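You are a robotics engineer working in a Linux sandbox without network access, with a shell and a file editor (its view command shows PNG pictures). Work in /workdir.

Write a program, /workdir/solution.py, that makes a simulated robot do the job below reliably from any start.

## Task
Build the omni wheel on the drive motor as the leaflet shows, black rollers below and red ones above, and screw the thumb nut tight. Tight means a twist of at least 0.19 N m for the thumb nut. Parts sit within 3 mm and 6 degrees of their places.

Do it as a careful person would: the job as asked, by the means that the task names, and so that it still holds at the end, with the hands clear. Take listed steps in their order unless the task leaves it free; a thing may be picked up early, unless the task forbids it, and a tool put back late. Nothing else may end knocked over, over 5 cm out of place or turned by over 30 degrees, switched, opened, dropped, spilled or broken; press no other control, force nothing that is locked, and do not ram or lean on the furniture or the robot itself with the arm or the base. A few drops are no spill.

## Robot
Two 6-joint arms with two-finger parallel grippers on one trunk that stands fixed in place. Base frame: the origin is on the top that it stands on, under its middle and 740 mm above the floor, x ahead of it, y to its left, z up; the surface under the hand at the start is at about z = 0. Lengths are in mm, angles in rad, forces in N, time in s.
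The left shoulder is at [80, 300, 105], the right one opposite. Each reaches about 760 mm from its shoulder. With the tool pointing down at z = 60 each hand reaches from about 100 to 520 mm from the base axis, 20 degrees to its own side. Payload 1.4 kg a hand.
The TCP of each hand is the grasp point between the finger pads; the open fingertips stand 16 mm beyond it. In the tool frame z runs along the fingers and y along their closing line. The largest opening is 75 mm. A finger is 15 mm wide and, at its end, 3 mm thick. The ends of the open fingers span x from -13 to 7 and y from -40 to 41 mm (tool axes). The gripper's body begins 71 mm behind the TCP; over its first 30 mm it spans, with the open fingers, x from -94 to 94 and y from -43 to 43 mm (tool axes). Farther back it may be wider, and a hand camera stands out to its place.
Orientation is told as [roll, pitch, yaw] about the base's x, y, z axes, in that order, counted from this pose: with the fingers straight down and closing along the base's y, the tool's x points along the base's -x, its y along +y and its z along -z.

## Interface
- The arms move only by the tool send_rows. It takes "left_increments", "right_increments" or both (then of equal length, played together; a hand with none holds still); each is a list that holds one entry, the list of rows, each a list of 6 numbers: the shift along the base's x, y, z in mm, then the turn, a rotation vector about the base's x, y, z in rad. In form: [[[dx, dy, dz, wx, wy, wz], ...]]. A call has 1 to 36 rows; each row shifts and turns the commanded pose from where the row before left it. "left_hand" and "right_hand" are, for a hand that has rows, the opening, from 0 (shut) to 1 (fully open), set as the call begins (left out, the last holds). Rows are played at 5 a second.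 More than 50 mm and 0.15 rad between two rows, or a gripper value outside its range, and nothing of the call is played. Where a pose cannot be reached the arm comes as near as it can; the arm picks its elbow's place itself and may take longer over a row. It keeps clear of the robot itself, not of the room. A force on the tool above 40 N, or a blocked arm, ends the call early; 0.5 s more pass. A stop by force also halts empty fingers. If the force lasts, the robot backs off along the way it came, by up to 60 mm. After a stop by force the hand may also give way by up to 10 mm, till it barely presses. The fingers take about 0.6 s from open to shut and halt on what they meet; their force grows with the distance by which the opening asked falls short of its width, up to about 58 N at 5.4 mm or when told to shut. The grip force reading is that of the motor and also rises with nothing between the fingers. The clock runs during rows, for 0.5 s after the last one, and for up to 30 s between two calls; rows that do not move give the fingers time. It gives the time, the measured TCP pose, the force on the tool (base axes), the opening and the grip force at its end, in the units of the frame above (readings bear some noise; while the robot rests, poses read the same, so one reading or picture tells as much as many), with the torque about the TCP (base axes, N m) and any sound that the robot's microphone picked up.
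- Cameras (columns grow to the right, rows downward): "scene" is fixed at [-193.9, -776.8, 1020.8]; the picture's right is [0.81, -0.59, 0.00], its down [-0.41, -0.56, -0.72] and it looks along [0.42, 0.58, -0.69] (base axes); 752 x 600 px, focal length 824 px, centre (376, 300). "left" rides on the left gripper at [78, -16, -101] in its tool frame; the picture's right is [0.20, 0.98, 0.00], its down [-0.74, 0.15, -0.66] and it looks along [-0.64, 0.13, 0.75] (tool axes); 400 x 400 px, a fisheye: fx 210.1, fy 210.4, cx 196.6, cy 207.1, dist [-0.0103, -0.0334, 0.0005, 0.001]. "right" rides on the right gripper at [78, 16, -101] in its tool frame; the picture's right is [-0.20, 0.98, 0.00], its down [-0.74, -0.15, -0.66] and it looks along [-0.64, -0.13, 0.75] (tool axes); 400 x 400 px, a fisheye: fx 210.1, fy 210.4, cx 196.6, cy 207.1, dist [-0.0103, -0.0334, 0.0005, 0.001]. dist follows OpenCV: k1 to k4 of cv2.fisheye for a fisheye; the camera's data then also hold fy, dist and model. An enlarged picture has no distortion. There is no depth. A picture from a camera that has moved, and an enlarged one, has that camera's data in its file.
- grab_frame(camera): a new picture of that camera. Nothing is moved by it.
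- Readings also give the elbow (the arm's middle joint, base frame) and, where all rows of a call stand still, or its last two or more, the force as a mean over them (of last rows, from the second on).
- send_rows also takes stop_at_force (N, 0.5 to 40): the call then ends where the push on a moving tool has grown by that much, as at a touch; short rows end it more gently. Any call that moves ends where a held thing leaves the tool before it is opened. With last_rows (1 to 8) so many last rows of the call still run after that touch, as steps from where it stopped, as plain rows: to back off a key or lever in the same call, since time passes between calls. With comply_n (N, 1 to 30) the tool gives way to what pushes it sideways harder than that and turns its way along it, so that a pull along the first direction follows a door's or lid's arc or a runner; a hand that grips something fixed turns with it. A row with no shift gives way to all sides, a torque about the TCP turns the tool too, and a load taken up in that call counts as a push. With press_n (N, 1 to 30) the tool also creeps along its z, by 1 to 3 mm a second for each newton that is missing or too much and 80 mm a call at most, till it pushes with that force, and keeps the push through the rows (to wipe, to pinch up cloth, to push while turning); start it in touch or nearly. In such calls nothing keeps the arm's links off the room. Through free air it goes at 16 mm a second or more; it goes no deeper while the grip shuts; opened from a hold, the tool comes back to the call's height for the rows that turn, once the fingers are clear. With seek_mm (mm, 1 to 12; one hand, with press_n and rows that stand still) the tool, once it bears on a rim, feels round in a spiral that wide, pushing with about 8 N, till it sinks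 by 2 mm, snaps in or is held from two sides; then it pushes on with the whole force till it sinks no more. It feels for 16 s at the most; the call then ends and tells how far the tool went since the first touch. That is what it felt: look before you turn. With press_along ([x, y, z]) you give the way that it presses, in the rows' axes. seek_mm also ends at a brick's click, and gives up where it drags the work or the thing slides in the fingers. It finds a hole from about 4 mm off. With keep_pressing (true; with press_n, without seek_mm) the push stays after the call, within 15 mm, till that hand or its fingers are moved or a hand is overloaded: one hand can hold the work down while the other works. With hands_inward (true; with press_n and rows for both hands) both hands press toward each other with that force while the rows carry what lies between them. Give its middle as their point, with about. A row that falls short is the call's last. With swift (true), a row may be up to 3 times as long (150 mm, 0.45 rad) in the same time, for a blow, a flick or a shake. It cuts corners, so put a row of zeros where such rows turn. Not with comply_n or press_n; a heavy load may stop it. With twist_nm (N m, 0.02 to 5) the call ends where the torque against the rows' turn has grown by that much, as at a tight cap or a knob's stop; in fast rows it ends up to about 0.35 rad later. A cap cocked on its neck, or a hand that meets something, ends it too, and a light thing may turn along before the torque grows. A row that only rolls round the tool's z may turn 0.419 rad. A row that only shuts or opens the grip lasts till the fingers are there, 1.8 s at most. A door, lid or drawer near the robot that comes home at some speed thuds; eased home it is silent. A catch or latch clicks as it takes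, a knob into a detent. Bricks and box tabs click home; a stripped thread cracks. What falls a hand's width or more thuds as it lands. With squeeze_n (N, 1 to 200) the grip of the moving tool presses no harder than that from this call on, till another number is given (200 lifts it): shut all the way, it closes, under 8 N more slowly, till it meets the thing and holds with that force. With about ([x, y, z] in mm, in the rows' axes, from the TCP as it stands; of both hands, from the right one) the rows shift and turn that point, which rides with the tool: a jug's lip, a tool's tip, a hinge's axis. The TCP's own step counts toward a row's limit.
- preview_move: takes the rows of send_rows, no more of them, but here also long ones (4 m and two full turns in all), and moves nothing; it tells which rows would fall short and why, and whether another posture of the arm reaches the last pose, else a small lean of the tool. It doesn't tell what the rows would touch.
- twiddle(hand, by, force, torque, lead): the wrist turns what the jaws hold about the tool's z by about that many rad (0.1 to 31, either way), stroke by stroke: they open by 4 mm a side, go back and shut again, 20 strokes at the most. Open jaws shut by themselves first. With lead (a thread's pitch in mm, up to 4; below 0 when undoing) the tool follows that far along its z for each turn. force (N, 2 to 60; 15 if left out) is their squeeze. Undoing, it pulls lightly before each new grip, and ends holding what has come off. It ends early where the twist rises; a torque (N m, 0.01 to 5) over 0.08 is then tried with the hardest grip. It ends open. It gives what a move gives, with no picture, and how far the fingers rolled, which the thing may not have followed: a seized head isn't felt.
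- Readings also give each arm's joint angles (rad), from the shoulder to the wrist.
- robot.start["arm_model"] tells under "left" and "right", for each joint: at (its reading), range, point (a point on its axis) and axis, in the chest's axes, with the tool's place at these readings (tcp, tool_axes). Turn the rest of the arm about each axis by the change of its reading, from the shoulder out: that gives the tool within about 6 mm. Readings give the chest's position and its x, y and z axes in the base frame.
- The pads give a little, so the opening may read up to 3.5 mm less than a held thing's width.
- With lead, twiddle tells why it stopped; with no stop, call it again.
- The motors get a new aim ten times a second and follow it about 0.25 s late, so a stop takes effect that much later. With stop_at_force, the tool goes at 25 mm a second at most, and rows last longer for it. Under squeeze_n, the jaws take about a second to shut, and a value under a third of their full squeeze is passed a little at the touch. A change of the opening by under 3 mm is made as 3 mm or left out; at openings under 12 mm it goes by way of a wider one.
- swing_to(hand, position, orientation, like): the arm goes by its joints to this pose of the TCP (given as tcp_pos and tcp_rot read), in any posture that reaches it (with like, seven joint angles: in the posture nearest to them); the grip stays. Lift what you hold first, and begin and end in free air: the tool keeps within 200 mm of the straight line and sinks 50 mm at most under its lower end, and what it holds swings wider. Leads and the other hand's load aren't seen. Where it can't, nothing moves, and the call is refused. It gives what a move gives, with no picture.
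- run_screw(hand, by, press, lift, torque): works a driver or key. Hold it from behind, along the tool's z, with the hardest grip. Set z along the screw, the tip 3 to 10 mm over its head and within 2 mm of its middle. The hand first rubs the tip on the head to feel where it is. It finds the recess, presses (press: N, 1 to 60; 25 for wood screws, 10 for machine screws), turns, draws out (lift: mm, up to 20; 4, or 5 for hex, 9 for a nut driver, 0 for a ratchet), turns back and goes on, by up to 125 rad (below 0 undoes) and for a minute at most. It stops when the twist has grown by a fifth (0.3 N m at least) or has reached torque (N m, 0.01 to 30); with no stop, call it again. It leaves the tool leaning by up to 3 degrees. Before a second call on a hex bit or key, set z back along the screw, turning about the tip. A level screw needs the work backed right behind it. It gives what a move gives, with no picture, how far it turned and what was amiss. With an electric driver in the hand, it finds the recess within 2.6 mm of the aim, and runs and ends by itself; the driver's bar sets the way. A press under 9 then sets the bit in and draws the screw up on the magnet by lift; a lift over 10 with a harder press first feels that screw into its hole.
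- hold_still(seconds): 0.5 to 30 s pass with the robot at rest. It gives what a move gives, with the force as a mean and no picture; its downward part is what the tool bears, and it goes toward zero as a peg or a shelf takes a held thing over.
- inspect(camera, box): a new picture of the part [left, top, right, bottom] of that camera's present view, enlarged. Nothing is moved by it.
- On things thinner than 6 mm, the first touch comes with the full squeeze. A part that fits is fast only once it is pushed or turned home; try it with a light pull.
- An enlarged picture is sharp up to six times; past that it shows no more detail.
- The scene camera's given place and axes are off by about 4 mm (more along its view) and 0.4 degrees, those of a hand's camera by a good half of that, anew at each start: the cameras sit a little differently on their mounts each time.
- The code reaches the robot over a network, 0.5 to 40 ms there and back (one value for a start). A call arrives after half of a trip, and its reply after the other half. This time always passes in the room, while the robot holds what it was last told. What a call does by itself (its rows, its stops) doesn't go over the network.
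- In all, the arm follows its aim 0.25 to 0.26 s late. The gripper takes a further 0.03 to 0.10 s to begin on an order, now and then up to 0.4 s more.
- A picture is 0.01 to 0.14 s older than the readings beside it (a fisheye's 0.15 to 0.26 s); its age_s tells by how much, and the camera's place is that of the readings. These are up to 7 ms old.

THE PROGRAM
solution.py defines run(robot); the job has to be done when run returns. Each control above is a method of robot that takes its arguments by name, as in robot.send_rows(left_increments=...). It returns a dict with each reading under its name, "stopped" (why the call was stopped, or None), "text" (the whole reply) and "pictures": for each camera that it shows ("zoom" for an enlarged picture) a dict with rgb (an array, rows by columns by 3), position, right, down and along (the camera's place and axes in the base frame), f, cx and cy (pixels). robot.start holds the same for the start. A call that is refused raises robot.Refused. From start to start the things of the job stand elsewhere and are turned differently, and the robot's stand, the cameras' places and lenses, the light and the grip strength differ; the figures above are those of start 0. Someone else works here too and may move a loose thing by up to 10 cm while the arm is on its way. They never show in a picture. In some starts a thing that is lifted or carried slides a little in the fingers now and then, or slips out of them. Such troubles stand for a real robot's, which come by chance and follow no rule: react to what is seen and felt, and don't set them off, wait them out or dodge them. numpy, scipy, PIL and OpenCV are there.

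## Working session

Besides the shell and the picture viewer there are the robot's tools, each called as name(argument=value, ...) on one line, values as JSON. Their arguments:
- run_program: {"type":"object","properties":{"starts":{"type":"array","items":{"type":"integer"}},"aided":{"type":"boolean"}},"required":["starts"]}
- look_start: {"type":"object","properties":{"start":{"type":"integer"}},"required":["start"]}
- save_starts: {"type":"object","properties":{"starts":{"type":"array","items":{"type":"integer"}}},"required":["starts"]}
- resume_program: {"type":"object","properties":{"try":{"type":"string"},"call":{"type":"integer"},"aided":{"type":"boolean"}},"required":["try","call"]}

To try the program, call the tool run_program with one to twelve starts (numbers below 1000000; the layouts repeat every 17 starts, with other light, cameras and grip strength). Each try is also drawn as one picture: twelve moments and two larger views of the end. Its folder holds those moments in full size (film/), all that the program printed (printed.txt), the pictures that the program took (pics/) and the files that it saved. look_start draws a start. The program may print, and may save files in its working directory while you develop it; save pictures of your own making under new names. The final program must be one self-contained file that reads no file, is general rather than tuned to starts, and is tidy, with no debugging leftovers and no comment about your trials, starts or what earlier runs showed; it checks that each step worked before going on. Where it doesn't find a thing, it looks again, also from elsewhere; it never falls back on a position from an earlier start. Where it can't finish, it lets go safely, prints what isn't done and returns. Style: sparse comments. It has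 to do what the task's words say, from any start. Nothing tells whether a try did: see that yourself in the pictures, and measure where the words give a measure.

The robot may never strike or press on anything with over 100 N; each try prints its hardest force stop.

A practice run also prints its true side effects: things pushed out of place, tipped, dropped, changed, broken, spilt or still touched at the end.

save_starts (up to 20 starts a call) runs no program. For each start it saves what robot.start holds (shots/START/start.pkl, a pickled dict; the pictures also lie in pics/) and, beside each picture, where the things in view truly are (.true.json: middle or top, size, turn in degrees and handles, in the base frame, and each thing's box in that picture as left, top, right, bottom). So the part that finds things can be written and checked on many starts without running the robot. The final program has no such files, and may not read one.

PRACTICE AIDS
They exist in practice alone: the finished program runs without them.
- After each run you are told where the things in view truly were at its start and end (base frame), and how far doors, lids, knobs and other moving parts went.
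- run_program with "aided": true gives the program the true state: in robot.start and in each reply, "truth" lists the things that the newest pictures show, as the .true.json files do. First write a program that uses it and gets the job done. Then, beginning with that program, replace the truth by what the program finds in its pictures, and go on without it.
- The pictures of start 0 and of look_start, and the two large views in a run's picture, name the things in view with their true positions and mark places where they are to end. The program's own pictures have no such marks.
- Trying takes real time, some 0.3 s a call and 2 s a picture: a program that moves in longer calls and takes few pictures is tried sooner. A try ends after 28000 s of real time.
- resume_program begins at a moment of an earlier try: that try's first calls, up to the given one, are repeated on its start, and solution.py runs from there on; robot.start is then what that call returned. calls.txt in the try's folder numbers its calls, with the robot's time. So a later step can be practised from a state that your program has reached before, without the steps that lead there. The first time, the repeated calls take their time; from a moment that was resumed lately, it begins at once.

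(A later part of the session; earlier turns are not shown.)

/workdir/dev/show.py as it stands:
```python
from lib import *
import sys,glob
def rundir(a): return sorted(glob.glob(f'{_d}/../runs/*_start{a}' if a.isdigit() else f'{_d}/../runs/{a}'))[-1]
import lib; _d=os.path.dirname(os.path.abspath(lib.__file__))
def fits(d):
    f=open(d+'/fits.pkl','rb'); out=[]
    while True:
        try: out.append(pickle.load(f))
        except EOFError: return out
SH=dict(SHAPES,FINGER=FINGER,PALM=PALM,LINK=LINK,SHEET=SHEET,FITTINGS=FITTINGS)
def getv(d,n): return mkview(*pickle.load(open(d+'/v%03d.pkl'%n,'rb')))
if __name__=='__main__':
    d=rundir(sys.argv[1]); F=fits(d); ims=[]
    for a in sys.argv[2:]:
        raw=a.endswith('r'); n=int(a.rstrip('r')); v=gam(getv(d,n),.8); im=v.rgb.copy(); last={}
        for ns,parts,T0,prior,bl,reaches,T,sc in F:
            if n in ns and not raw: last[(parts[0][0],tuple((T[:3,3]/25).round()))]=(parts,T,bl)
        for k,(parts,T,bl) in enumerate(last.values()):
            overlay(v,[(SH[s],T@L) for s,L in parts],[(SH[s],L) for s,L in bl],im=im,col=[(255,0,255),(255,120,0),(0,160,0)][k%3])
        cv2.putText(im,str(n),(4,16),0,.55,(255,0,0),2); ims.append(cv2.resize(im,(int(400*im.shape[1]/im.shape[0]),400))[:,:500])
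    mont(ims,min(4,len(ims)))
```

```bash
cd /workdir/dev; cat src/b_shapes.py src/c_fit.py
```

```text
# ---------------------------------------------------------------- shapes

class Solid:
    """A convex piece, with its outward planes and its edges cut into short lengths."""

    def __init__(self, points, colour=None, drawn=True):
        points = np.asarray(points, float)
        hull = ConvexHull(points)
        self.colour, self.points = colour, points[hull.vertices]
        self.planes = np.unique(hull.equations.round(5), axis=0)
        self.middle = (points.min(0) + points.max(0)) / 2
        self.radius = norm(points - self.middle).max()
        self.triangles = points[hull.simplices]
        self.edges = []
        if not drawn:
            return
        normals = hull.equations[:, :3]
        for i, (corners, others) in enumerate(zip(hull.simplices, hull.neighbors)):
            for k, j in enumerate(others):
                if j > i and normals[i] @ normals[j] < 0.99999:
                    a, b = points[np.delete(corners, k)]
                    n = int(np.ceil(norm(b - a) / 2.0))
                    self.edges += [[a + (b - a) * (m + 0.5) / n, (b - a) / n, normals[i], normals[j]]
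                                   for m in range(n)]

    def outside(self, P):
        """How far points lie outside (a lower bound), negative within."""
        return (P @ self.planes[:, :3].T + self.planes[:, 3]).max(-1)

    def blocks(self, eye, P):
        ray = P - eye
        t = np.clip((ray @ (self.middle - eye)) / (ray * ray).sum(1), 0, 1)
        near = np.flatnonzero(norm(eye + t[:, None] * ray - self.middle) < self.radius)
        hit = np.zeros(len(P), bool)
        slope = ray[near] @ self.planes[:, :3].T
        slope[np.abs(slope) < 1e-9] = 1e-9
        t = -(self.planes[:, :3] @ eye + self.planes[:, 3]) / slope
        enter = np.where(slope < 0, t, 0).max(1, initial=0)
        hit[near] = enter < np.where(slope > 0, t, 1).min(1, initial=1)
        return hit


class Shape:
    """A union of convex pieces; only the edges that lie on its surface are kept."""

    def __init__(self, solids):
        self.solids = solids
        edges = np.array([e for s in solids for e in s.edges]).reshape(-1, 4, 3)
        colour = np.array([s.colour for s in solids for _ in s.edges], object)
        p, n1, n2 = edges[:, 0], edges[:, 2], edges[:, 3]
        split = unit(n1 - n2)
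        a, b = (self.outside(p + 0.25 * unit(n + k * split)) < 0 for n, k in ((n1, 3), (n2, -3)))
        a, b = a | (self.outside(p + 0.2 * (n1 - 0.5 * n2)) < 0), b | (self.outside(p + 0.2 * (n2 - 0.5 * n1)) < 0)
        sharp = (n1 * n2).sum(1) < 0.85
        keep = (self.outside(p + 0.1 * unit(n1 + n2)) > 0) & ~(sharp & (a | b))
        self.p, self.t, self.n1, self.n2 = edges[keep].transpose(1, 0, 2)
        self.sharp, self.colour = sharp[keep], colour[keep]
        self.points = np.concatenate([s.points for s in solids])

    def outside(self, P):
        return np.min([s.outside(P) for s in self.solids], 0)

    def blocks(self, eye, P):
        return np.any([s.blocks(eye, P) for s in self.solids], 0)

    @functools.lru_cache(None)
    def skin(self, step):
        """Points about a step apart on the surface."""
        found = []
        for corners in np.concatenate([s.triangles for s in self.solids]):
            n = int(norm(corners - np.roll(corners, 1, 0)).max() / step * 1.3) + 1
            i, j = np.triu_indices(n + 1)
            found.append(np.c_[i, j - i, n - j] @ corners / n)
        P = np.concatenate(found)
        return P[np.unique((P / step).round().astype(int), axis=0, return_index=True)[1]]


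def ring(r, z, n=40):
    a = np.arange(n) * 2 * np.pi / n
    return np.c_[r * np.cos(a), r * np.sin(a), np.full(n, z)]


def lathe(profile, n=40):
    return np.concatenate([ring(r, z, n) for r, z in profile])


def prism(outline, z0, z1, yaw=0.0):
    return apply(upright([0, 0, 0], yaw), [[x, y, z] for x, y in outline for z in (z0, z1)])


def box(x0, x1, y0, y1, z0, z1):
    return np.array(list(itertools.product((x0, x1), (y0, y1), (z0, z1))), float)


def rounded_box(hx, hy, z0, z1, r):
    a = np.linspace(0, np.pi / 2, 5)
    cap = np.array([[np.cos(u) * np.cos(v), np.sin(u) * np.cos(v), np.sin(v)] for u in a for v in a])
    corner = r * np.unique(cap.round(9), axis=0) + [hx - r, hy - r, (z1 - z0) / 2 - r]
    return np.concatenate([corner * s for s in box(-1, 1, -1, 1, -1, 1)]) + [0, 0, (z0 + z1) / 2]


HOLE, HUB, SEAT_RADIUS = 8.3, 17.0, 46.0
QUARTERS = np.arange(4) * np.pi / 2


def hub(z0, z1, colour):
    a = np.linspace(-np.pi / 4, np.pi / 4, 11)
    outline = [(HOLE, -HOLE), (HOLE, HOLE)] + list(zip(HUB * np.cos(a), HUB * np.sin(a)))
    return [Solid(prism(outline, z0, z1, q), colour) for q in QUARTERS]


def star(z0, z1, yaw, colour, notched):
    """Four arms with wedge-shaped heads; at yaw 0 they lie on the diagonals."""
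    rim = [(52.4, 21), (52.4, 26.5), (48.5, 33.9), (41, 41), (21, 21)]
    spoke = [(13, -6.5), (13, 6.5), (38, 6.5), (38, -6.5)]
    pieces = []
    for q in QUARTERS + yaw:
        pieces.append(prism(spoke, z0, z1, q + np.pi / 4))
        for flip in (1, -1):
            half = [prism(rim, z0, z1 - 6 if notched else z1)]
            if notched:
                half += [prism([(51.6, 27.7), (48.5, 33.9), (41, 41), (27.7, 27.7)], z1 - 6, z1),
                         np.r_[prism([(21, 21), (41.3, 21), (41.3, 27.7), (27.7, 27.7)], z1 - 6, z1),
                               box(42, 43, 21, 27.7, z1 - 6, z1 - 1.8)],
                         np.r_[box(50.6, 52.4, 21, 26.5, z1 - 6, z1), box(49, 50, 21, 26.5, z1 - 6, z1 - 1.8)]]
            pieces += [apply(upright([0, 0, 0], q), h if flip > 0 else h[:, [1, 0, 2]]) for h in half]
    return [Solid(p, colour) for p in pieces]


def roller(colour):
    x = np.linspace(-20, 20, 11)
    barrel = lathe(zip(np.sqrt(60 ** 2 - x ** 2) - SEAT_RADIUS, x), 32)
    pin = lathe([(2.1, -26.5), (2.5, -26.1), (2.5, 26.1), (2.1, 26.5)], 16)
    return Shape([Solid(barrel[:, [2, 0, 1]], colour), Solid(pin[:, [2, 0, 1]], "steel")])


COLLAR_TOP, SQUARE_TOP, SHAFT_TOP = 80.0, 126.5, 143.0


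def motor():
    square = np.r_[box(-8, 8, -8, 8, 79, 123.8), box(-5.9, 5.9, -5.9, 5.9, SQUARE_TOP, SQUARE_TOP)]
    return Shape([Solid(rounded_box(64.8, 59.8, 0, 12.4, 2), "grey"),
                  Solid(rounded_box(29, 29, 9, 56, 2.8), "black"),
                  Solid(rounded_box(30.2, 30.2, 49.3, 66, 5), "steel"),
                  Solid(lathe([(16.8, 63), (16.8, 79.3)]), "steel"),
                  Solid(square, "steel"),
                  Solid(lathe([(4.7, SQUARE_TOP), (4.7, 140), (4, SHAFT_TOP)], 24), "steel")])


def nut(detailed=False):
    rim = [(18.05, 4), (18.05, 15.4), (17.45, 16)] if detailed else [(17.8, 4), (17.8, 16)]
    wedge = np.concatenate([ring(r, z)[:6] for r, z in rim] + [ring(5.6, z, 8)[:2] for z in (4, 16)])
    pieces = [apply(upright([0, 0, 0], k * np.pi / 4), wedge) for k in range(8)]
    return Shape([Solid(p, "brass") for p in pieces + [lathe([(10.9, 0), (10.9, 4.5)])] * detailed])


def rack():
    posts = [box(x + e - 2.5, x + e + 2.5, y - 7, y + 7, 4, 26) for x, y in RACK_SEATS for e in (-24, 24)]
    return Shape([Solid(box(-85, 85, -98, 98, 0, 4), "grey")] + [Solid(p, "grey", False) for p in posts])


def finger():
    """The finger on the +y side with the hand shut, in the tool's frame."""
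    cuts = [np.r_[box(x0, x1, y0, y0 + 0.8, z, z), box(x0 + 0.9, x1 - 1.1, y1, y1, z, z)] for z, x0, x1, y0, y1 in (
        (16, -5.4, 5, 0, 2.9), (14.8, -6.4, 6, 0, 3.2), (0.6, -19.2, 6.7, 0, 5.1), (-20, -36, 8.1, 1.1, 8.9),
        (-32, -50, 9.5, 1.3, 14), (-48, -88, 11, 1.5, 21), (-58, -94, 12, 1.5, 22))]
    return Shape([Solid(np.r_[a, b], "black", a[0, 2] > 0) for a, b in zip(cuts, cuts[1:])])


def palm():
    return Shape([Solid(p, None, False) for p in (box(-94, 6, -43, 43, -90, -68), box(-94, -30, -25, 25, -68, -58),
                                                  lathe([(32, -90), (32, -200)], 12) - [44, 0, 0])])


def fittings():
    """The hand camera on its bracket, and the box opposite."""
    bracket = np.r_[box(70, 85, -24, 24, -125, -110), box(-20, -5, -8, 8, -175, -160)]
    return Shape([Solid(p, None, False) for p in (box(61, 95, -33, 33, -125, -85), bracket,
                                                  box(-112, -70, -20, 20, -135, -90))])


RACK_SEATS = list(itertools.product((-45, 45), (-75, -25, 25, 75)))
MAST = np.array([[0.0, 0, 60], [-165, 0, 540]])
FINGER, PALM, FITTINGS = finger(), palm(), fittings()
LINK = Shape([Solid(lathe([(50, 0), (50, 264)], 12), None, False)])
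SHEET = Shape([Solid([(x, y + e, z) for x in (-210, 210) for y, z in ((-71, -134), (71, 134)) for e in (0, 2)], "grey")])
SHAPES = {
    "white": Shape(hub(0, 12, "white") + star(0, 12, 0, "white", True)),
    "blue": Shape(hub(0, 28, "blue") + star(0, 7, 0, "blue", False) + star(16, 28, np.pi / 4, "blue", True)),
    "yellow": Shape(hub(0, 7, "yellow") + star(0, 7, np.pi / 4, "yellow", False)),
    "black": roller("black"),
    "red": roller("red"),
    "nut": nut(),
    "motor": motor(),
    "rack": rack(),
    "leaflet": Shape([Solid([(x, y, z) for x in (-210, 210) for y, z in ((-97, 0), (45, 268), (97, 0))], None, False)]),
    "mast": Shape([Solid(lathe([(52, 0), (52, 65)], 12), None, False),
                   Solid(np.concatenate([ring(24, 0, 8) + end for end in MAST]), None, False)]),
}
CLOSE_UPS = SHAPES | {"nut": nut(True)}


# ---------------------------------------------------------------- pictures and model fitting

def ramp(x, a, b):
    return np.clip((x - a) / (b - a), 0, 1)


def tint_of(rgb):
    """The camera's colour cast and brightness, from the green table top."""
    level = np.log(rgb[::3, ::3].reshape(-1, 3) + 8.0)
    red, green, blue = level.T
    table = (2 * green - red - blue > 0.2) & (green > np.maximum(red, blue) + 0.04) & (green > 3.9)
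    return np.median(level[table], 0) + [0.16, 0, 0.13] if table.sum() > 50 else np.full(3, 5.0)


def likeness(rgb, tint, name, faded=1.0):
    """How well pixels suit a colour, or that colour faded by glare, from 0 to 1."""
    level = np.log(rgb + 8.0) - tint
    u, w, bright = faded * (level[..., 0] - level[..., 1]), faded * (level[..., 2] - level[..., 1]), level.max(-1)
    if name == "blue":
        return ramp(w - u, 0.25, 0.5) * ramp(w, 0.1, 0.25)
    if name == "yellow":
        return ramp(w, -0.42, -0.62) * ramp(u, 0.65, 0.45) * ramp(u, -0.05, 0.08)
    if name == "brass":
        return ramp(w, -0.22, -0.4) * ramp(u, -0.12, -0.02)
    if name == "red":
        return ramp(u, 0.4, 0.7) * ramp(w, -0.5, -0.3)
    if name == "green":
        return ramp(u + w, -0.12, -0.22) * ramp(np.abs(u - w), 0.3, 0.18)
    if name == "black":
        return ramp(bright, -0.45, -0.75) * ramp(np.hypot(u, w), 0.3, 0.18)
    if name == "steel":
        return ramp(np.hypot(u, w), 0.4, 0.25)
    neutral = ramp(np.hypot(u, w), 0.18, 0.1)
    return neutral * ramp(bright, -0.25, 0.15) if name == "white" else neutral


class View:
    """A picture with its camera; T takes the camera's axes (right, down, along) into the base frame."""

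    def __init__(self, data, tint=None, fixed=False):
        self.rgb, self.fixed = np.ascontiguousarray(data["rgb"]), fixed
        self.tint = tint_of(self.rgb) if tint is None else tint
        axes = np.array([data["right"], data["down"], data["along"]], float).T
        self.T = pose(data["position"], rot(rotvec(axes)))
        self.f = np.array([data["f"], data.get("fy", data["f"])], float)
        self.c = np.array([data["cx"], data["cy"]], float) - 0.5
        self.k = np.array(data["dist"], float) if data.get("model") == "fisheye" else None
        self.size = np.array(self.rgb.shape[1::-1])
        self.smooth = cv2.GaussianBlur(self.rgb.astype(np.float32), (0, 0), 0.7)

    @property
    def eye(self):
        return self.T[:3, 3]

    def project(self, P):
        d = (np.asarray(P, float) - self.eye) @ self.T[:3, :3]
        if self.k is None:
            return d[..., :2] / np.maximum(d[..., 2:], 1e-3) * self.f + self.c
        r = np.maximum(norm(d[..., :2]), 1e-9)
        a = np.minimum(np.arctan2(r, d[..., 2]), 1.4)
        a = a * np.polyval(np.r_[self.k[::-1], 1], a * a)
        return d[..., :2] * (a / r)[..., None] * self.f + self.c

    def inside(self, uv, margin=2):
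        ok = ((uv >= margin) & (uv <= self.size - 1 - margin)).all(-1)
        return ok if self.k is None else ok & (norm(uv - self.c) < 1.02 * self.f[0] - margin)

    def sample(self, uv):
        flat = np.clip(uv, -9, 9999).reshape(-1, uv.shape[-2], 2).astype(np.float32)
        out = cv2.remap(self.smooth, flat, None, cv2.INTER_LINEAR, borderMode=cv2.BORDER_REPLICATE)
        return out.reshape(uv.shape[:-1] + (3,))

    def shows(self, P, colour):
        """How well the picture suits a colour at these points; 0 outside it."""
        uv = self.project(P)
        return likeness(self.sample(uv), self.tint, colour) * self.inside(uv)


def visible_edges(view, items, blockers=(), limit=500):
    """Points on the visible edges of the (shape, pose) items: place, direction, outward side, outline, colour."""
    found = []
    for shape, T in items:
        eye = apply(inv(T), view.eye)
        to_eye = unit(eye - shape.p)
        f1, f2 = (to_eye * shape.n1).sum(1), (to_eye * shape.n2).sum(1)
        outline = f1 * f2 < 0
        k = outline | (shape.sharp & (f1 > 0.08) & (f2 > 0.08))
        R = T[:3, :3]
        found.append((apply(T, shape.p[k]), shape.t[k] @ R.T, unit(shape.n1[k] + shape.n2[k]) @ R.T,
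                      outline[k], shape.colour[k]))
    p, t, out, outline, colour = (np.concatenate(x) for x in zip(*found))
    uv = view.project(p)
    length = np.minimum(norm(view.project(p + t) - uv), 50) * view.inside(uv, 3)
    step = max(length.sum() / (2 * limit), 2.0)
    k = np.flatnonzero(np.diff(np.floor(np.cumsum(length) / step), prepend=0) > 0)
    for shape, T in list(items) + list(blockers):
        if len(k):
            k = k[~shape.blocks(apply(inv(T), view.eye), apply(inv(T), p[k] + 0.15 * out[k]))]
    return p[k], unit(t[k]), out[k], outline[k], colour[k]


class Probe:
    """Search lines across the model's edges in one view, with the picture's edge strength along them."""

    def __init__(self, view, items, blockers, reach, limit):
        self.view = view
        self.p, t, out, self.outline, self.colour = visible_edges(view, items, blockers, limit)
        if len(self.p) < 4:
            self.p = self.p[:0]
            return
        self.uv = view.project(self.p)
        along = unit(view.project(self.p + 0.1 * t) - self.uv)
        n = np.c_[-along[:, 1], along[:, 0]]
        self.n = n * np.where(((view.project(self.p + 0.1 * out) - self.uv) * n).sum(1) < 0, -1, 1)[:, None]
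        steps = np.arange(-reach - 3, reach + 4)
        line = self.uv[:, None] + steps[None, :, None] * self.n[:, None]
        rgb = sum(view.sample(line + s * along[:, None]) for s in (-1.3, 0, 1.3)) / 3
        level = np.log(rgb + 14)
        change = level[:, 2:] - level[:, :-2]
        grey = change.mean(2, keepdims=True)
        slope = np.sqrt(grey[..., 0] ** 2 + 2 * ((change - grey) ** 2).sum(2))
        left, mid, right = slope[:, 1:-3], slope[:, 2:-2], slope[:, 3:-1]
        peak = (mid > left) & (mid >= right) & view.inside(line[:, 3:-3])
        self.at = steps[3:-3] + np.clip(0.5 * (left - right) / np.minimum(left - 2 * mid + right, -1e-9), -0.5, 0.5)
        height = mid - 0.5 * np.minimum(slope[:, :-4], slope[:, 4:])
        self.strength = peak * np.clip((height - 0.025) / 0.09, 0, 1)
        for name in set(self.colour):
            k = self.colour == name
            like = likeness(rgb[k], view.tint, name)
            if name in ("blue", "red", "yellow", "brass"):
                like = np.maximum(like, 0.8 * likeness(rgb[k], view.tint, name, 2.2))
            inner = np.maximum(like[:, :-6], like[:, 1:-5])
            outer = np.minimum(like[:, 5:-1], like[:, 6:])
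            if name == "white":
                inner = np.maximum(inner, 0.6 * likeness(rgb[k], view.tint, "grey")[:, 1:-5])
            self.strength[k] *= inner * np.where(self.outline[k, None], 1 - 0.5 * outer, 0.2 + 0.5 * outer)

    def match(self, points, sigma):
        """For each line: how far along it the likely edge lies from the point, and how sure that is."""
        gap = self.at - ((self.view.project(points) - self.uv) * self.n).sum(1)[:, None]
        w = self.strength * np.exp(-0.5 * (gap / sigma) ** 2)
        total = w.sum(1)
        return (w * gap).sum(1) / (total + 1e-9), total / (total + 0.25)


class Fit:
    def __init__(self, T, score, count):
        self.T, self.score, self.count = T, score, count
        self.merit = score * min(count / 80, 1)


def fit(views, parts, T, prior=None, blockers=(), reaches=(16, 8, 4), limit=400):
    """Moves the rigid set of (shape, pose) parts from pose T till its edges lie on those of the pictures.

    prior is (pose, 6 x 6 information matrix) for shift and turn in the frame of the fit.
    """
    home, stiffness = prior or (T, np.diag([1 / 30.0 ** 2] * 3 + [1 / 0.3 ** 2] * 3))
    score, count = 0.0, 0
    for reach in reaches:
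        probes = [Probe(v, [(s, T @ L) for s, L in parts], blockers, reach, limit) for v in views]
        probes = [(p, apply(inv(T), p.p)) for p in probes if len(p.p)]
        if not probes:
            return Fit(T, 0.0, 0)
        for sigma in np.maximum(reach * np.array([0.55, 0.45, 0.35, 0.27, 0.2, 0.2]), 0.8):
            H, g = stiffness.copy(), stiffness @ offset(home, T)
            for probe, local in probes:
                P = apply(T, local)
                gap, w = probe.match(P, sigma)
                uv = probe.view.project(P)
                J = np.stack([((probe.view.project(P + 0.05 * e) - uv) * probe.n).sum(1) / 0.05 for e in np.eye(3)], 1)
                J = np.c_[J, np.cross(P - T[:3, 3], J)]
                w = w / (10 * sigma ** 2)
                H += J.T @ (J * w[:, None])
                g += J.T @ (w * gap)
            T = nudged(T, np.linalg.solve(H, g))
        sure = np.concatenate([probe.match(apply(T, local), 1.0)[1] for probe, local in probes])
        score, count = sure.mean() / 0.8, len(sure)
    return Fit(T, score, count)


# ---------------------------------------------------------------- searching a picture

CELL = 2.5
SEARCH = {  # colour, height of the outline over the table, over the part's origin, yaws to try
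    "white": ("white", 15, 10, np.arange(0, 90, 7.5)),
    "blue": ("blue", 26, 22, np.arange(0, 90, 7.5)),
    "yellow": ("yellow", 19, 6, np.arange(0, 90, 7.5)),
    "black": ("black", 14, 0, np.arange(0, 180, 15)),
    "red": ("red", 14, 0, np.arange(0, 180, 15)),
    "nut": ("yellow", 11, 11, [0]),
    "motor": ("grey", 6, 6, np.arange(0, 180, 7.5)),
    "rack": ("grey", 4, 4, np.arange(0, 180, 7.5)),
}


@functools.lru_cache(None)
def stencils(name):
    """The thing's outline from above at each yaw: positive within, negative in a band around it."""
    shape, made = SHAPES[name], []
    n = int(norm(shape.points[:, :2]).max() / CELL) + 7
    for yaw in SEARCH[name][3]:
        mask = np.zeros((2 * n + 1, 2 * n + 1), np.uint8)
        for solid in shape.solids:
            if solid.colour != "steel":
                xy = apply(upright([0, 0, 0], yaw * DEG), solid.points)[:, 1::-1] / CELL + n
                cv2.fillConvexPoly(mask, cv2.convexHull((16 * xy).round().astype(np.int32)), 1, shift=4)
        within, around = ndimage.distance_transform_edt(mask), ndimage.distance_transform_edt(1 - mask)
        within, around = (within > 1) & (within < 9), (around > 1) & (around < 6)
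        made.append((within / within.sum() - around / around.sum()).astype(np.float32))
    return made


def hunt(view, name, middle=(300, 0), reach=650, count=4, floor=0.0):
    """Rough poses at which the picture, laid out on the table, looks like the thing; the best first."""
    colour, z, lift, yaws = SEARCH[name]
    steps = np.arange(-reach - 90, reach + 90, CELL)
    P = np.stack(np.meshgrid(middle[0] + steps, middle[1] + steps, [floor + z], indexing="ij"), -1)[:, :, 0]
    like = view.shows(P, colour)
    if colour == "grey":
        like = np.maximum(like, 0.6 * view.inside(view.project(P))) * (1 - view.shows(P, "green"))
    scores = np.array([cv2.filter2D(like.astype(np.float32), -1, k) for k in stencils(name)])
    best = scores.max(0) * (norm(P[..., :2] - middle[:2]) < reach)
    peaks = np.argwhere((best == ndimage.maximum_filter(best, 13)) & (best > 0.2))
    peaks = sorted(map(tuple, peaks), key=lambda ij: -best[ij])[:count]
    return [upright(P[i, j] - lift * UP, yaws[scores[:, i, j].argmax()] * DEG) for i, j in peaks]


def spread(mm, degrees):
    """An information matrix for a pose that is known to about so much."""
    return np.diag(1 / np.r_[np.broadcast_to(mm, 3), np.broadcast_to(degrees, 3) * DEG] ** 2)


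def scattered(T, rings, step=11.0):
    return [shifted(T, d) for k in range(rings + 1) for d in ring(k * step, 0, max(6 * k, 1))]


def lookalikes(name, T, riders=()):
    square = (0, 90, 180, 270) if riders else (0, 90)
    angles = {"blue": (0, 22.5, 45, 67.5), "motor": square, "rack": square, "red": (0, 40, -40), "black": (0, 40, -40)}
    return [T @ upright([0, 0, 0], a * DEG) for a in angles.get(name, [0])]


def pointings(T):
    """A roller at this place, pointing every way: lying, or leaning on something."""
    return [upright(T[:3, 3], a * DEG) @ pose(R=rot([0, lean, 0])) for a in range(0, 180, 30) for lean in (0, 0.7, -0.7)]


def lock_on(view, name, starts, blockers=(), riders=()):
    """Fits a thing from each of some rough poses, and gives the best fit."""
    pivot = pose(90 * UP * (name == "motor"))
    parts = [(s, inv(pivot) @ L) for s, L in [(SHAPES[name], np.eye(4)), *riders]]
    here = (starts[0] @ pivot)[:3, 3]
    wide = np.clip(9 * norm(view.project(here + view.T[:3, 0]) - view.project(here)), 4, 24)
    reaches = np.geomspace(wide, 3, 3).round().astype(int)
    tilt = 1 if view.fixed and name in ("motor", "rack", "nut") else 8
    known = spread([15, 15, 6 if view.fixed else 12], [tilt, tilt, 20])
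    best = max((fit([view], parts, T @ pivot, (T @ pivot, known), blockers, reaches, 150) for T in starts),
               key=lambda f: f.merit)
    for _ in range(2):
        best = fit([view], parts, best.T, (shifted(best.T, (here[2] - best.T[2, 3]) * UP), known), blockers, reaches[1:])
    best.T = best.T @ inv(pivot)
    return best


def slipped(X, tool):
    """Poses that a held part may have slid or swung to between the pads."""
    pads = shifted(tool, 12 * tool[:3, 2])
    slid = [shifted(X, tool[:3, :3] @ d[[0, 2, 1]]) for k in range(3) for d in ring(4 * k, 0, max(6 * k, 1))]
    swung = [shifted(pads @ pose(R=rot([0, a * DEG, 0])) @ inv(pads) @ X, -drop * UP)
             for a in (-40, -25, -12, 12, 25, 40) for drop in (0, 5)]
    return slid + swung


def find_near(view, name, T, blockers, riders):
    """Finds a thing about where it is thought to be, or else within a hand's breadth of there."""
    best = lock_on(view, name, scattered(T, 3 if name in ("motor", "rack") else 2), blockers, riders)
    if name in ROLLERS:
        other = lock_on(view, name, pointings(best.T), blockers)
        best = other if other.merit > best.merit + 0.05 else best
    if best.merit > 0.65:
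        return best
    starts = [[shifted(S, z * UP) for z in (16, -16) for S in scattered(T, 3, 14)]]
    starts += [[S for L in lookalikes(name, rough, riders) for S in scattered(L, 1)]
               for rough in [best.T] + hunt(view, name, T[:3, 3], 130, 3)]
    return max([best] + [lock_on(view, name, some, blockers, riders) for some in starts],
               key=lambda f: f.merit - norm(f.T[:3, 3] - T[:3, 3]) / 1000 - abs(yaw_of(inv(T) @ f.T)) / 40)


def grounded(view, p, z):
    """The point at the same bearing and distance from the camera, but at a known height."""
    d, drop = p - view.eye, z - view.eye[2]
    return view.eye + unit(d * [1, 1, 0]) * np.sqrt(max(d @ d - drop ** 2, 1)) + drop * UP


DRAWINGS = {  # the leaflet's main blots by colour: right and up from the middle of the sheet, radius
    (0.7, 0.7, 0.7): [(-52, 22, 28), (48, 20, 26), (152, 20, 26), (-152, -108, 28), (-50, -110, 28)],
    (0.35, 0.35, 0.35): [(-150, 22, 34), (48, 62, 24), (55, -105, 36)],
    (0.2, 0.3, 0.55): [(152, 63, 26), (182, 105, 12)],
    (0.7, 0.45, 0.5): [(-153, -68, 24), (-115, -26, 12)],
    (0.7, 0.4, 0.2): [(-50, -70, 18), (-53, -26, 13), (52, -55, 31), (152, -90, 47)],
}


def leaflet_match(view, places, step):
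    """How well the picture agrees with the leaflet standing at each of the places (x, y, z, yaw)."""
    u, v = (a.ravel() for a in np.meshgrid(np.arange(-200, 201, step), np.arange(135, -170, -step)))
    ink = np.where(v[:, None] < -152, [0.55, 0.7, 0.58], 1.0)
    for colour, blots in DRAWINGS.items():
        for a, b, r in blots:
            ink[np.hypot(u - a, v - b) < r] = colour
    y, z, c, s = -97 + 0.47 * (v + 152), 0.88 * (v + 152), np.cos(places[:, 3:]), np.sin(places[:, 3:])
    uv = view.project(places[:, None, :3] + np.stack(np.broadcast_arrays(c * u - s * y, s * u + c * y, z), -1))
    w = view.inside(uv)[..., None] + 1e-6
    seen, ink = (x - (w * x).sum(1, keepdims=True) / w.sum(1, keepdims=True)
                 for x in (np.log(view.sample(uv) + 14), np.log(ink)[None]))
    seen, ink = (w * (x - 0.6 * x.mean(2, keepdims=True)) for x in (seen, ink))
    size = (seen ** 2).sum((1, 2)) * (ink ** 2).sum((1, 2)) + 1e-3
    return (seen * ink).sum((1, 2)) * np.sqrt(w.mean((1, 2)) / size)


def find_leaflet(view):
    """Finds the leaflet, which faces the middle of the table, by its drawings and then by its edges."""
    places = np.array([(x, y, z, np.arctan2(y, x - 250) - np.pi / 2 + a * DEG)
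                       for x in range(150, 851, 25) for y in range(-550, 551, 25) if 200 < np.hypot(x - 250, y) < 620
                       for z in ([0] if view.fixed else range(-44, 45, 22)) for a in range(-56, 57, 7)])
    rng = np.random.default_rng(0)
    for step, keep, sway in ((50, 1500, 0), (25, 30, 0), (12, 8, 12), (12, 4, 8), (12, 1, 4)):
        more = np.repeat(places, 40 if sway else 0, 0)
        places = np.r_[places, rng.normal(more, sway * np.array([1, 1, 0.1 if view.fixed else 1, 0.005]))]
        scores = np.concatenate([leaflet_match(view, places[k:k + 3000], step) for k in range(0, len(places), 3000)])
        places = places[np.argsort(-scores)[:keep]]
    middle = pose([0, -25, 134])
    T = upright(places[0, :3], places[0, 3]) @ middle
    known = spread([30, 30, 4], [0.5, 0.5, 8]) if view.fixed else spread(40, 8)
    found = fit([view], [(SHEET, np.eye(4))], T, (T, known), (), (12, 8, 5, 3))
    T = upright(grounded(view, found.T[:3, 3], middle[2, 3]), yaw_of(found.T)) @ inv(middle)
    return Fit(T, min(found.score, 1.6 * scores.max()), found.count)
```

```bash
cd /workdir/dev; grep -n -B3 "^stroke 123.11 0.25" ../runs/030_start180/log.txt | cut -c1-120;  grep -n -B4 "z 124.07" ../runs/030_start180/log.txt | cut -c1-120; python3 show.py 030_start180 358 358r 361r 362 375 375r 377 377r
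```

```text
1747-  fit [377, 378] motor s 0.58 n 412 d [-0.  -0.   5.  -0.1 -0.   0. ]
1748-  fit [377, 378] nut s 0.55 n 245 d [-0.2  0.3 -1.  -0.  -0.7 -0. ]
1749-LIES nut [ 0.3  0.2 -1.  -0.6  0.2  0. ] 0.55 z 123.11 yaw 103.20
1750:stroke 123.11 0.25 [-0.6 -1.  -6.2  0.3  0.4 -0.2]
1728-  fit [375, 376] motor s 0.58 n 407 d [ 0.1  0.   4.9 -0.1 -0.1  0. ]
1729-  fit [375, 376] nut s 0.20 n 288 d [ 0.  -0.   0.1  0.   0.   0. ]
1730-  fit [376] nut s 0.78 n 142 d [-0.  -0.   0.  -0.  -0.  -0.5]
1731-  fit [376] nut s 0.78 n 142 d [-0.  -0.   0.   0.   0.  -0.3]
1732:LIES nut [ 0.3  1.7 -3.6 -0.9  0.2  0. ] 0.78 z 124.07 yaw 103.31
```

View /tmp/m.png

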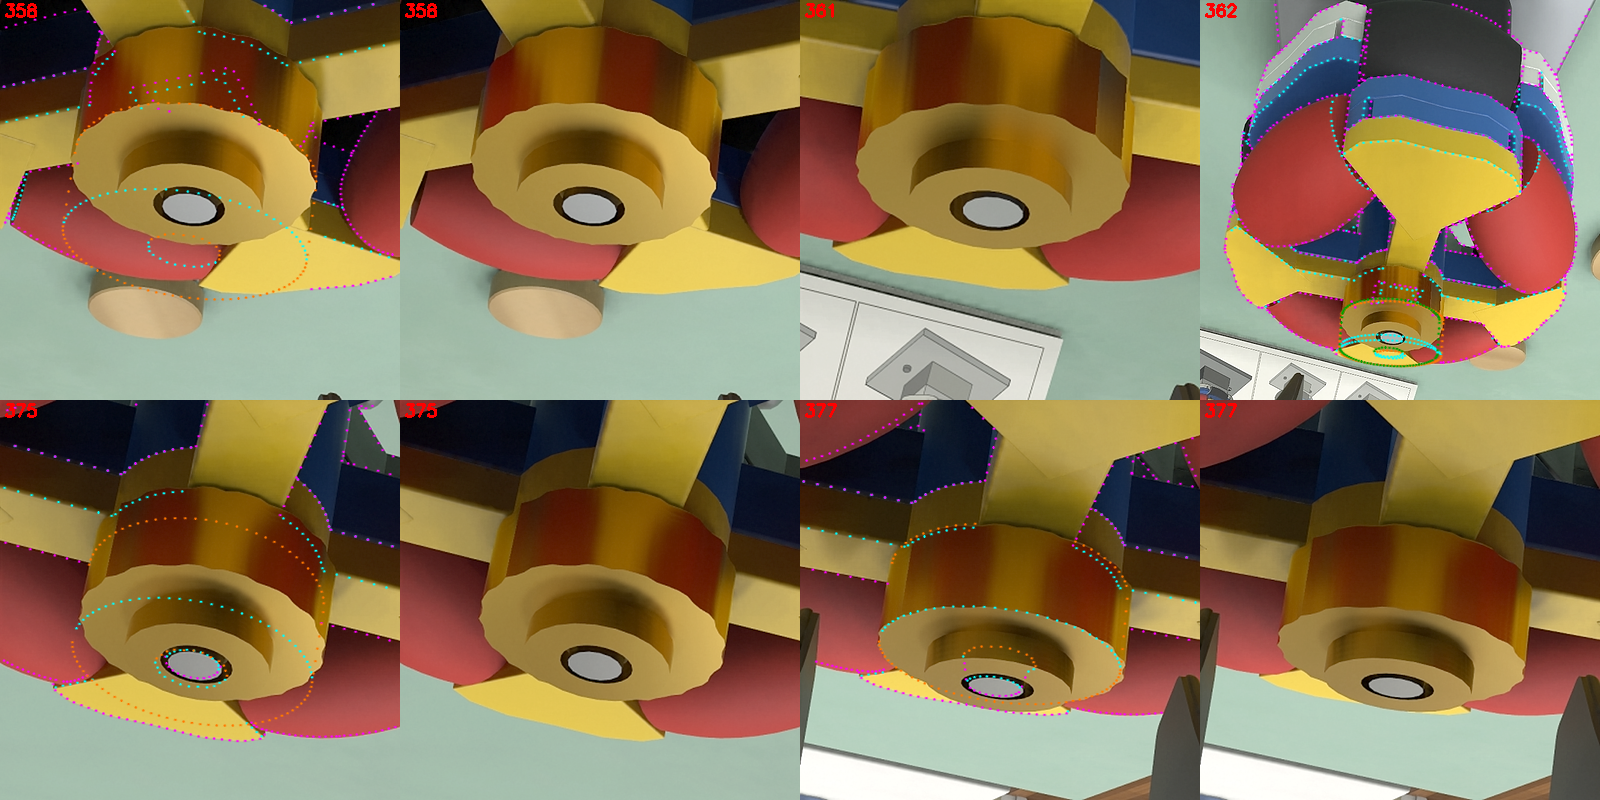

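```bash
cd /workdir/dev; python3 show.py 030_start180 310r 315r 318r 319r 320r 321r 326r 327r 331r 335r 340r 341r
```

```text
(no output)
```

View /tmp/m.png

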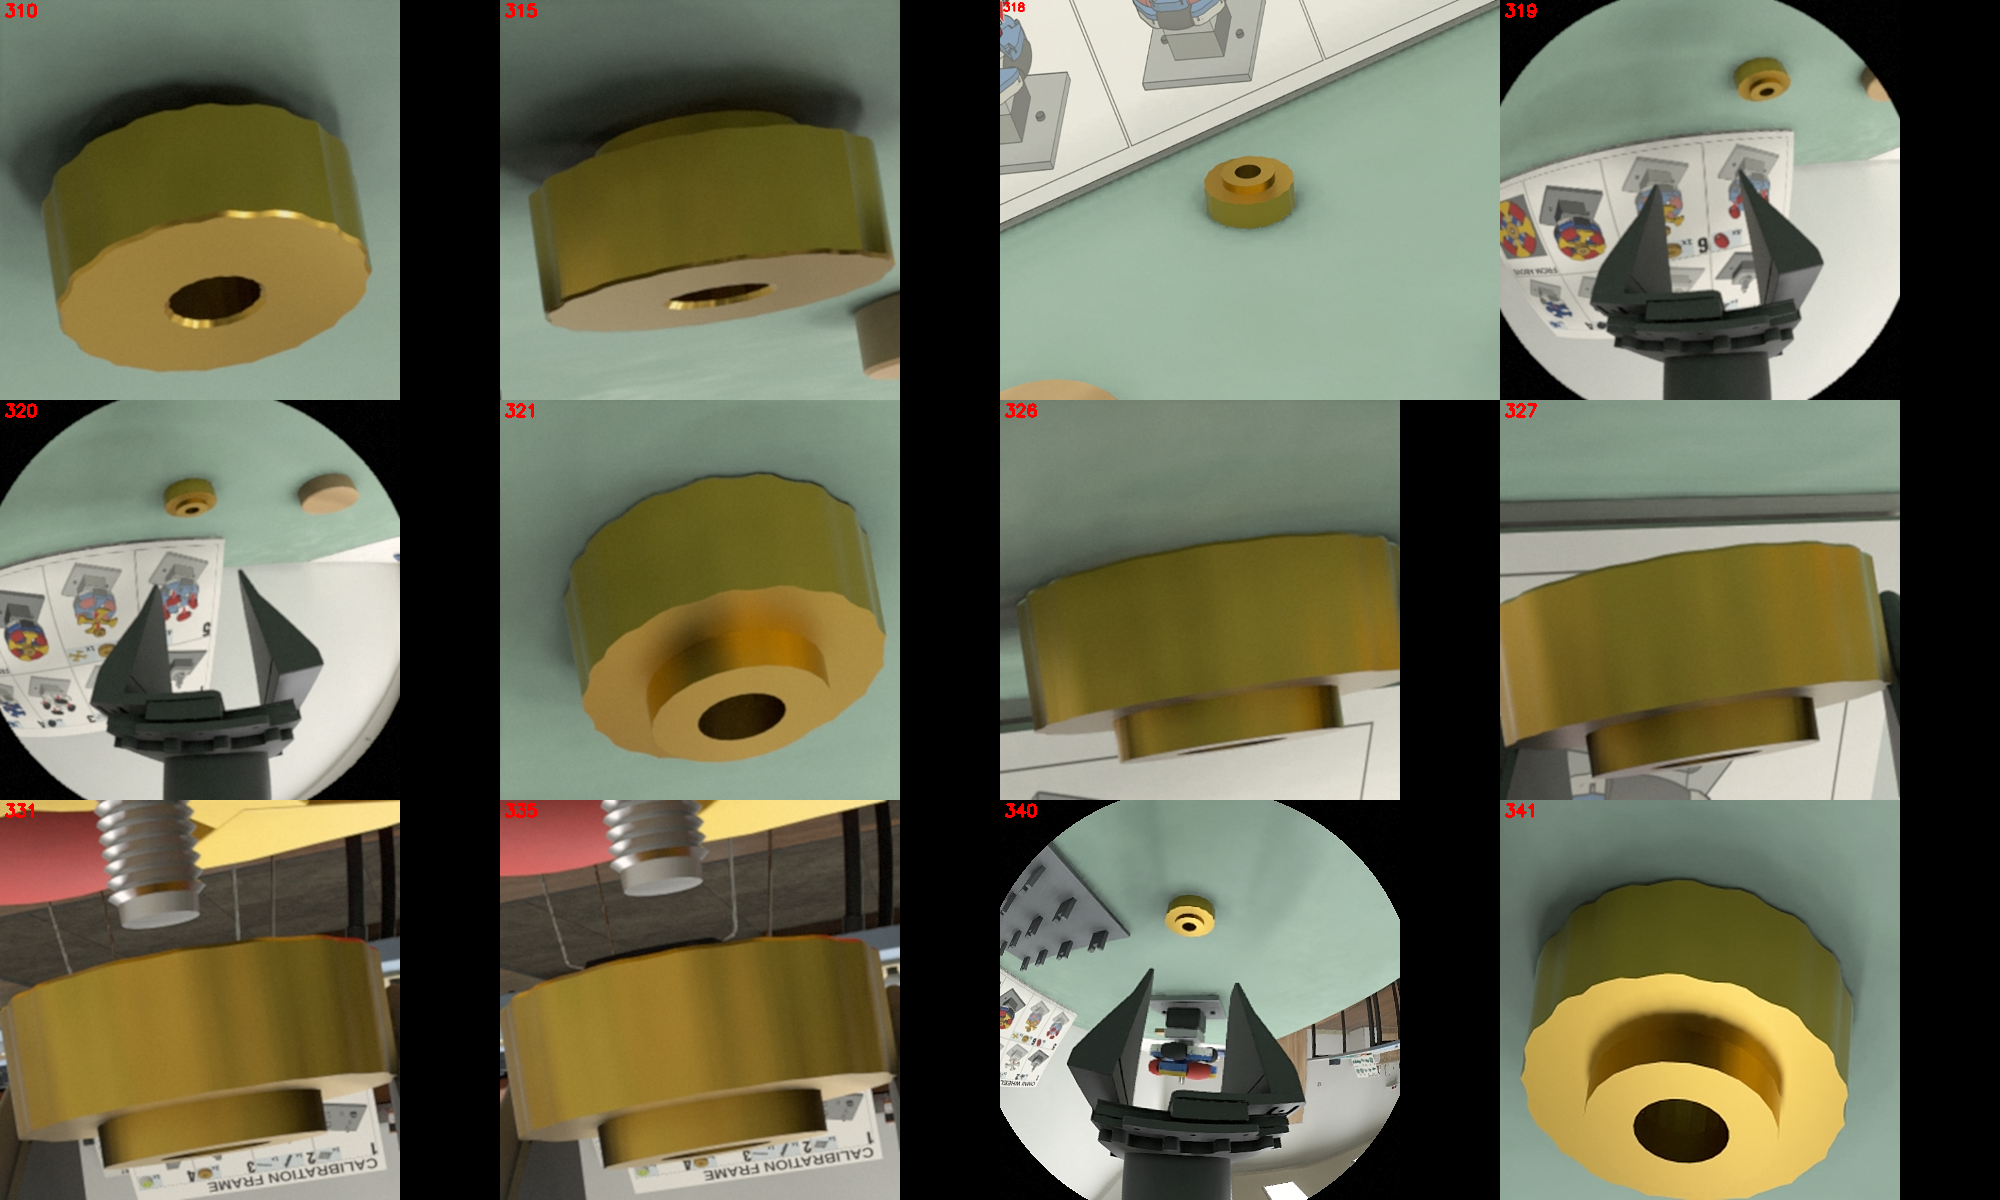

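```bash
cd /workdir/dev; cat src/g_survey.py; cat exp/f1.py
```

```text
# ---------------------------------------------------------------- finding the things

STEPS = {"white": 1, "black": 4, "blue": 1, "red": 4, "yellow": 1, "nut": 1}
LOOKOUTS = [(side, heading) for headings in ((35, -5), (80, 120, -40)) for side in (0, 1) for heading in headings]
SURE = 0.58
DOUBTFUL = {"motor": 0.45, "rack": 0.45, "white": 0.35, "blue": 0.3, "yellow": 0.3}

Find = collections.namedtuple("Find", "merit T racked seen view", defaults=[None] * 2)


def outline(name, T):
    return apply(T, SHAPES[name].skin(15))


def hidden(view, p, parts):
    return any(shape.blocks(apply(inv(T), view.eye), apply(inv(T), [p]))[0] for shape, T in parts)


def racked_rollers(view, stand, wanted):
    """The rollers on a rack by kind: those in its seats, and as many as are wanted of those that lie askew."""
    found = []
    for x, y in RACK_SEATS:
        X = stand @ pose([x, y, 22])
        merit, name = max((fit([view], [(SHAPES[n], np.eye(4))], X, (X, spread(2, 3)), (), (6, 3)).merit, n)
                          for n in ROLLERS)
        log('seat', x, y, name, merit)
        if merit > 0.45:
            found.append((merit, name, X))
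    for name in ROLLERS:
        sure = [(SHAPES[n], T) for merit, n, T in found if merit > 0.62]
        missing = wanted[name] > sum(shape is SHAPES[name] for shape, _ in sure)
        for rough in hunt(view, name, stand[:3, 3], 150, 8, 8) if missing else []:
            if all(norm(rough[:2, 3] - T[:2, 3]) > 15 for _, T in sure):
                best = lock_on(view, name, pointings(rough), sure)
                log('askew', name, best.score, best.count, apply(inv(stand), best.T[:3, 3]), (inv(stand) @ best.T)[:3, 0])
                if best.merit > 0.72 and abs(best.T[2, 3] - 22) < 14:
                    found.append((best.merit - 0.12, name, alike(name, best.T, rough)))
    found = [(m, name, T) for m, name, T in found if all(k <= m or norm((T - P)[:3, 3]) > 20 for k, _, P in found)]
    return {name: [Find(SURE + merit, T, True) for merit, n, T in found if n == name] for name in ROLLERS}


class Bench:
    """What lies where on the table, and what is on the motor's shaft (in the motor's frame)."""

    def __init__(self, robot):
        self.scene = Camera(robot, "scene")
        self.arms = [Arm(robot, side) for side in ("left", "right")]
        self.things = [Thing("mast", np.eye(4))]
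        self.wheel = [Thing("motor", np.eye(4))]
        self.motor, self.motor_lost, self.loose = None, True, None

    def named(self, name):
        return [t for t in self.things if t.name == name]

    def fitted(self, name):
        return [t for t in self.wheel if t.name == name]

    def due(self):
        return next((name for name, count in STEPS.items() if len(self.fitted(name)) < count), None)

    def lying(self, name):
        """How many of a kind should still lie on the table."""
        elsewhere = [*self.wheel, *(arm.load for arm in self.arms), self.loose and self.loose.part]
        return STEPS[name] - sum(thing.name == name for thing in elsewhere if thing)

    def wheel_parts(self, M, without=None):
        return [(t.shape, M @ t.T) for t in self.wheel if t is not without]

    def outfits(self):
        """What may be on the shaft: the fitted parts, with a loose one at its seat, where it was left, or gone."""
        fitted, loose = [t.part for t in self.wheel[1:]], self.loose
        return [fitted + [(loose.part.shape, T)] for T in ((loose.part.T, loose.left_at) if loose else ())] + [fitted]

    def parts(self):
        return [t.part for t in self.things] + (self.wheel_parts(self.motor) if self.motor is not None else [])

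    def group(self, thing):
        """The rack with its rollers if the thing is one of them, or else the thing alone."""
        return self.named("rack") + [t for t in self.things if t.racked] if thing.racked else [thing]

    def room(self, watched):
        """The room at some of the things, or at the wheel."""
        wheel, columns = self.wheel_parts(self.motor), [arm.column() for arm in self.arms]
        others = [t.part for t in self.things if t not in watched] + columns
        return Room(wheel, others) if watched is self.wheel else Room([t.part for t in watched], others + wheel)

    def travel(self, q, gap=None):
        arm, other = sorted(self.arms, key=lambda a: a is not self.arm)
        if np.abs(q - arm.q).max() > 0.03 or gap is not None:
            arm.reset_aim()
            path = route(arm, q, self.parts() + other.body(), gap or round(arm.gap))
            arm.follow(path, 22 if arm.load else 32, gap)

    def park(self):
        self.travel(self.arm.aloft(-25, 320))

    def use(self, arm):
        if arm is not self.arm:
            self.park()
            self.arm = arm

    def begin(self):
        """Draws both hands up and in, and finds the leaflet, the one tall thing that is in their way."""
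        for arm in self.arms:
            if not arm.calibrate():
                arm.calibrate()
            arm.glide(shifted(arm.T, 80 * UP), 30, 75)
            arm.follow([arm.aloft(35, 260)])
        found = [find_leaflet(camera.whole()) for camera in (self.scene, *(arm.camera for arm in self.arms))]
        for heading in (0, 60):
            for arm in self.arms if max(f.merit for f in found) < 0.65 else []:
                arm.follow([arm.aloft(35, 320), arm.aloft(heading, 320)])
                found += [find_leaflet(arm.camera.whole()), find_leaflet(self.scene.whole())]
        log('leaflet', [(round(f.merit, 2), f.T[:2, 3].round(), round(yaw_of(f.T) / DEG)) for f in found])
        best = max(found, key=lambda f: f.merit + 0.1 * (f is found[0]))
        if best.merit < 0.5:
            raise Setback("the leaflet is not to be seen")
        self.things.append(Thing("leaflet", best.T))

    def search(self, camera, view, name, count, taken=()):
        """The best finds of a kind in a view, each checked in an enlarged picture."""
        outfits = self.outfits() if name == "motor" else [[]]
        leaflet = [t.part for t in self.named("leaflet")]
        screens = leaflet + [t.part for t in self.named("mast")]
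        screens += self.wheel_parts(self.motor) if self.motor is not None and name != "motor" else []
        screens += [p for arm in self.arms for p in (arm.with_load() if arm.camera is camera else arm.body())]
        roughs = [T for T in hunt(view, name, count=count + 12)
                  if all(norm(T[:2, 3] - p[:2]) > r for p, r in taken) and not hidden(view, T[:3, 3], leaflet)]
        roughs.sort(key=lambda T: hidden(view, T[:3, 3] + 10 * UP, screens) and name != "motor")
        finds = []
        for rough in roughs[:count + 2]:
            zoom = camera.zoom(np.r_[outline(name, rough), apply(rough, ring(65, 110, 8 * bool(outfits[0])))], 22)
            starts = [shifted(S, k * (S[:3, 3] - view.eye)) for k in ((0,) if view.fixed else (0, -0.07, 0.07))
                      for L in lookalikes(name, rough, outfits[0]) for S in scattered(L, name in ("motor", "rack"), 14)]
            found = max((lock_on(zoom, name, starts, screens, riders) for riders in outfits), key=lambda f: f.merit)
            T = alike(name, found.T, rough) if name in ROLLERS else found.T
            place = [*T[:2, 3], (T if name in PLATES else rough)[2, 3]]
            place = place if view.fixed else grounded(view, T[:3, 3], rough[2, 3])
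            T = pose(place, T[:3, :3]) if name in PLATES else upright(place, yaw_of(T))
            merit = found.score * min(found.count / (100 if name in (*ROLLERS, "nut") else 280), 1)
            log('search', camera.name, name, 'rough', rough[:2, 3], 'merit', merit, found.count, 'at', found.T[:3, 3], '->', T[:3, 3], yaw_of(T) / DEG, tilt_of(found.T) / DEG)
            if merit > DOUBTFUL.get(name, SURE) and all(norm(T[:2, 3] - f.T[:2, 3]) > 25 or f.merit < merit for f in finds):
                finds = [f for f in finds if norm(T[:2, 3] - f.T[:2, 3]) > 25] + [Find(merit, T, False, found.T, zoom)]
            if sum(f.merit > SURE for f in finds) == count:
                break
        return sorted(finds, key=lambda f: -f.merit)[:count]

    def look_over(self, camera, doubts):
        """Notes the things that a camera shows better than they have been seen so far."""
        def note(name, finds, doubt):
            if doubt < doubts[name]:
                doubts[name] = doubt
                self.things = [t for t in self.things if t.name != name] + [Thing(name, f.T, f.racked) for f in finds]

        view, rollers, taken = camera.whole(), {name: [] for name in ROLLERS}, []
        for found in self.search(camera, view, "rack", 1) if view.fixed or max(doubts[n] for n in ROLLERS) > 0 else []:
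            stand = found.T if doubts["rack"] else alike("rack", self.named("rack")[0].T, found.T)
            found.view.T = stand @ inv(found.seen) @ found.view.T
            rollers = racked_rollers(found.view, stand, {n: self.lying(n) * (doubts[n] > 0) for n in ROLLERS})
            taken = [(apply(found.seen @ inv(stand), f.T[:3, 3]), 30) for finds in rollers.values() for f in finds]
            note("rack", [found], 0 if taken else max(1 - found.merit, 0.01))
        if doubts["motor"] > 0:
            for found in self.search(camera, view, "motor", 1, [(t.place, 110) for t in self.named("rack")]):
                if SURE - found.merit < doubts["motor"]:
                    doubts["motor"], self.motor = SURE - found.merit, found.T
        for name in STEPS:
            finds = rollers.get(name, [])
            if doubts[name] > 0 and len(finds) < self.lying(name):
                finds += self.search(camera, view, name, self.lying(name) - len(finds), taken * (name in ROLLERS))
            if finds:
                note(name, finds, self.lying(name) - len(finds) + SURE - min(f.merit for f in finds))

    def survey(self, doubted):
        """Finds the parts anew, and the motor if it is lost, by the scene camera and then from the lookouts.

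        The doubted kinds are sought from the lookouts even if the scene camera shows them well.
        """
        for self.arm in sorted(self.arms, key=lambda a: a is not self.arm):
            self.park()
        self.things = self.named("mast") + self.named("leaflet")
        doubts = {name: 9.0 * bool(self.lying(name)) for name in STEPS} | {"motor": 9.0 * self.motor_lost, "rack": 0.3}
        self.look_over(self.scene, doubts)
        doubts |= {name: max(doubts[name], 0.01) for name in doubted if doubts.get(name)}
        for k, (side, heading) in enumerate(LOOKOUTS):
            log('doubts', {n: round(float(d), 2) for n, d in doubts.items()})
            wanted = ["motor", *STEPS] if k < 4 else [self.due() or "nut"]
            if doubts["motor"] < 1 and max(doubts[name] for name in wanted) <= 0:
                break
            self.use(self.arms[side])
            try:
                self.travel(self.arm.aloft(heading, 260), None if self.arm.load else 75)
            except Setback:
                continue
            self.look_over(self.arm.camera, doubts)
        if self.motor is None:
            raise Setback("the motor is not to be seen")
        self.motor_lost = False


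# fault injection: drops after the lift or on the way, and a false "does not sit" followed by a setback
_F={}
_take0=Work.take
def _take(self,plan):
    if not _F:
        r=np.random.default_rng(int(self.scene.lens.rgb.sum())%100000)
        _F.update(n=0,drop={int(r.choice([1,2,3,4])),int(r.choice([0,5,10,11])),int(r.choice([6,7,8,9]))},loose={int(r.choice([0,5,10,11])),int(r.choice([1,4,6,9]))},r=r)
        log('INJECT',_F['drop'],_F['loose'])
    _take0(self,plan)
    k=len(self.wheel)-1
    if k in _F['drop']:
        _F['drop'].remove(k); arm=self.arm; r=_F['r']
        d=r.normal(0,7,3)*[1,1,0]
        if r.random()<.3 and norm((self.motor-arm.T)[:2,3])>230: d=(self.motor-arm.T)[:3,3]*[.3,.3,0]+30*UP; arm.glide(shifted(arm.T,30*UP))
        log('INJECT drop',plan.thing.name,d)
        arm.glide(shifted(arm.T,d)); arm.grip(60,4); arm.gap=0; arm.load=None
        raise Setback('injected drop')
Work.take=_take
_sits0=Work.sits
def _sits(self,loose):
    k=len(self.wheel)-1
    if k in _F['loose']:
        _F['loose'].remove(k); self.loose=loose; log('INJECT loose',loose.part.name)
        raise Setback('injected loose')
    return _sits0(self,loose)
Work.sits=_sits
```

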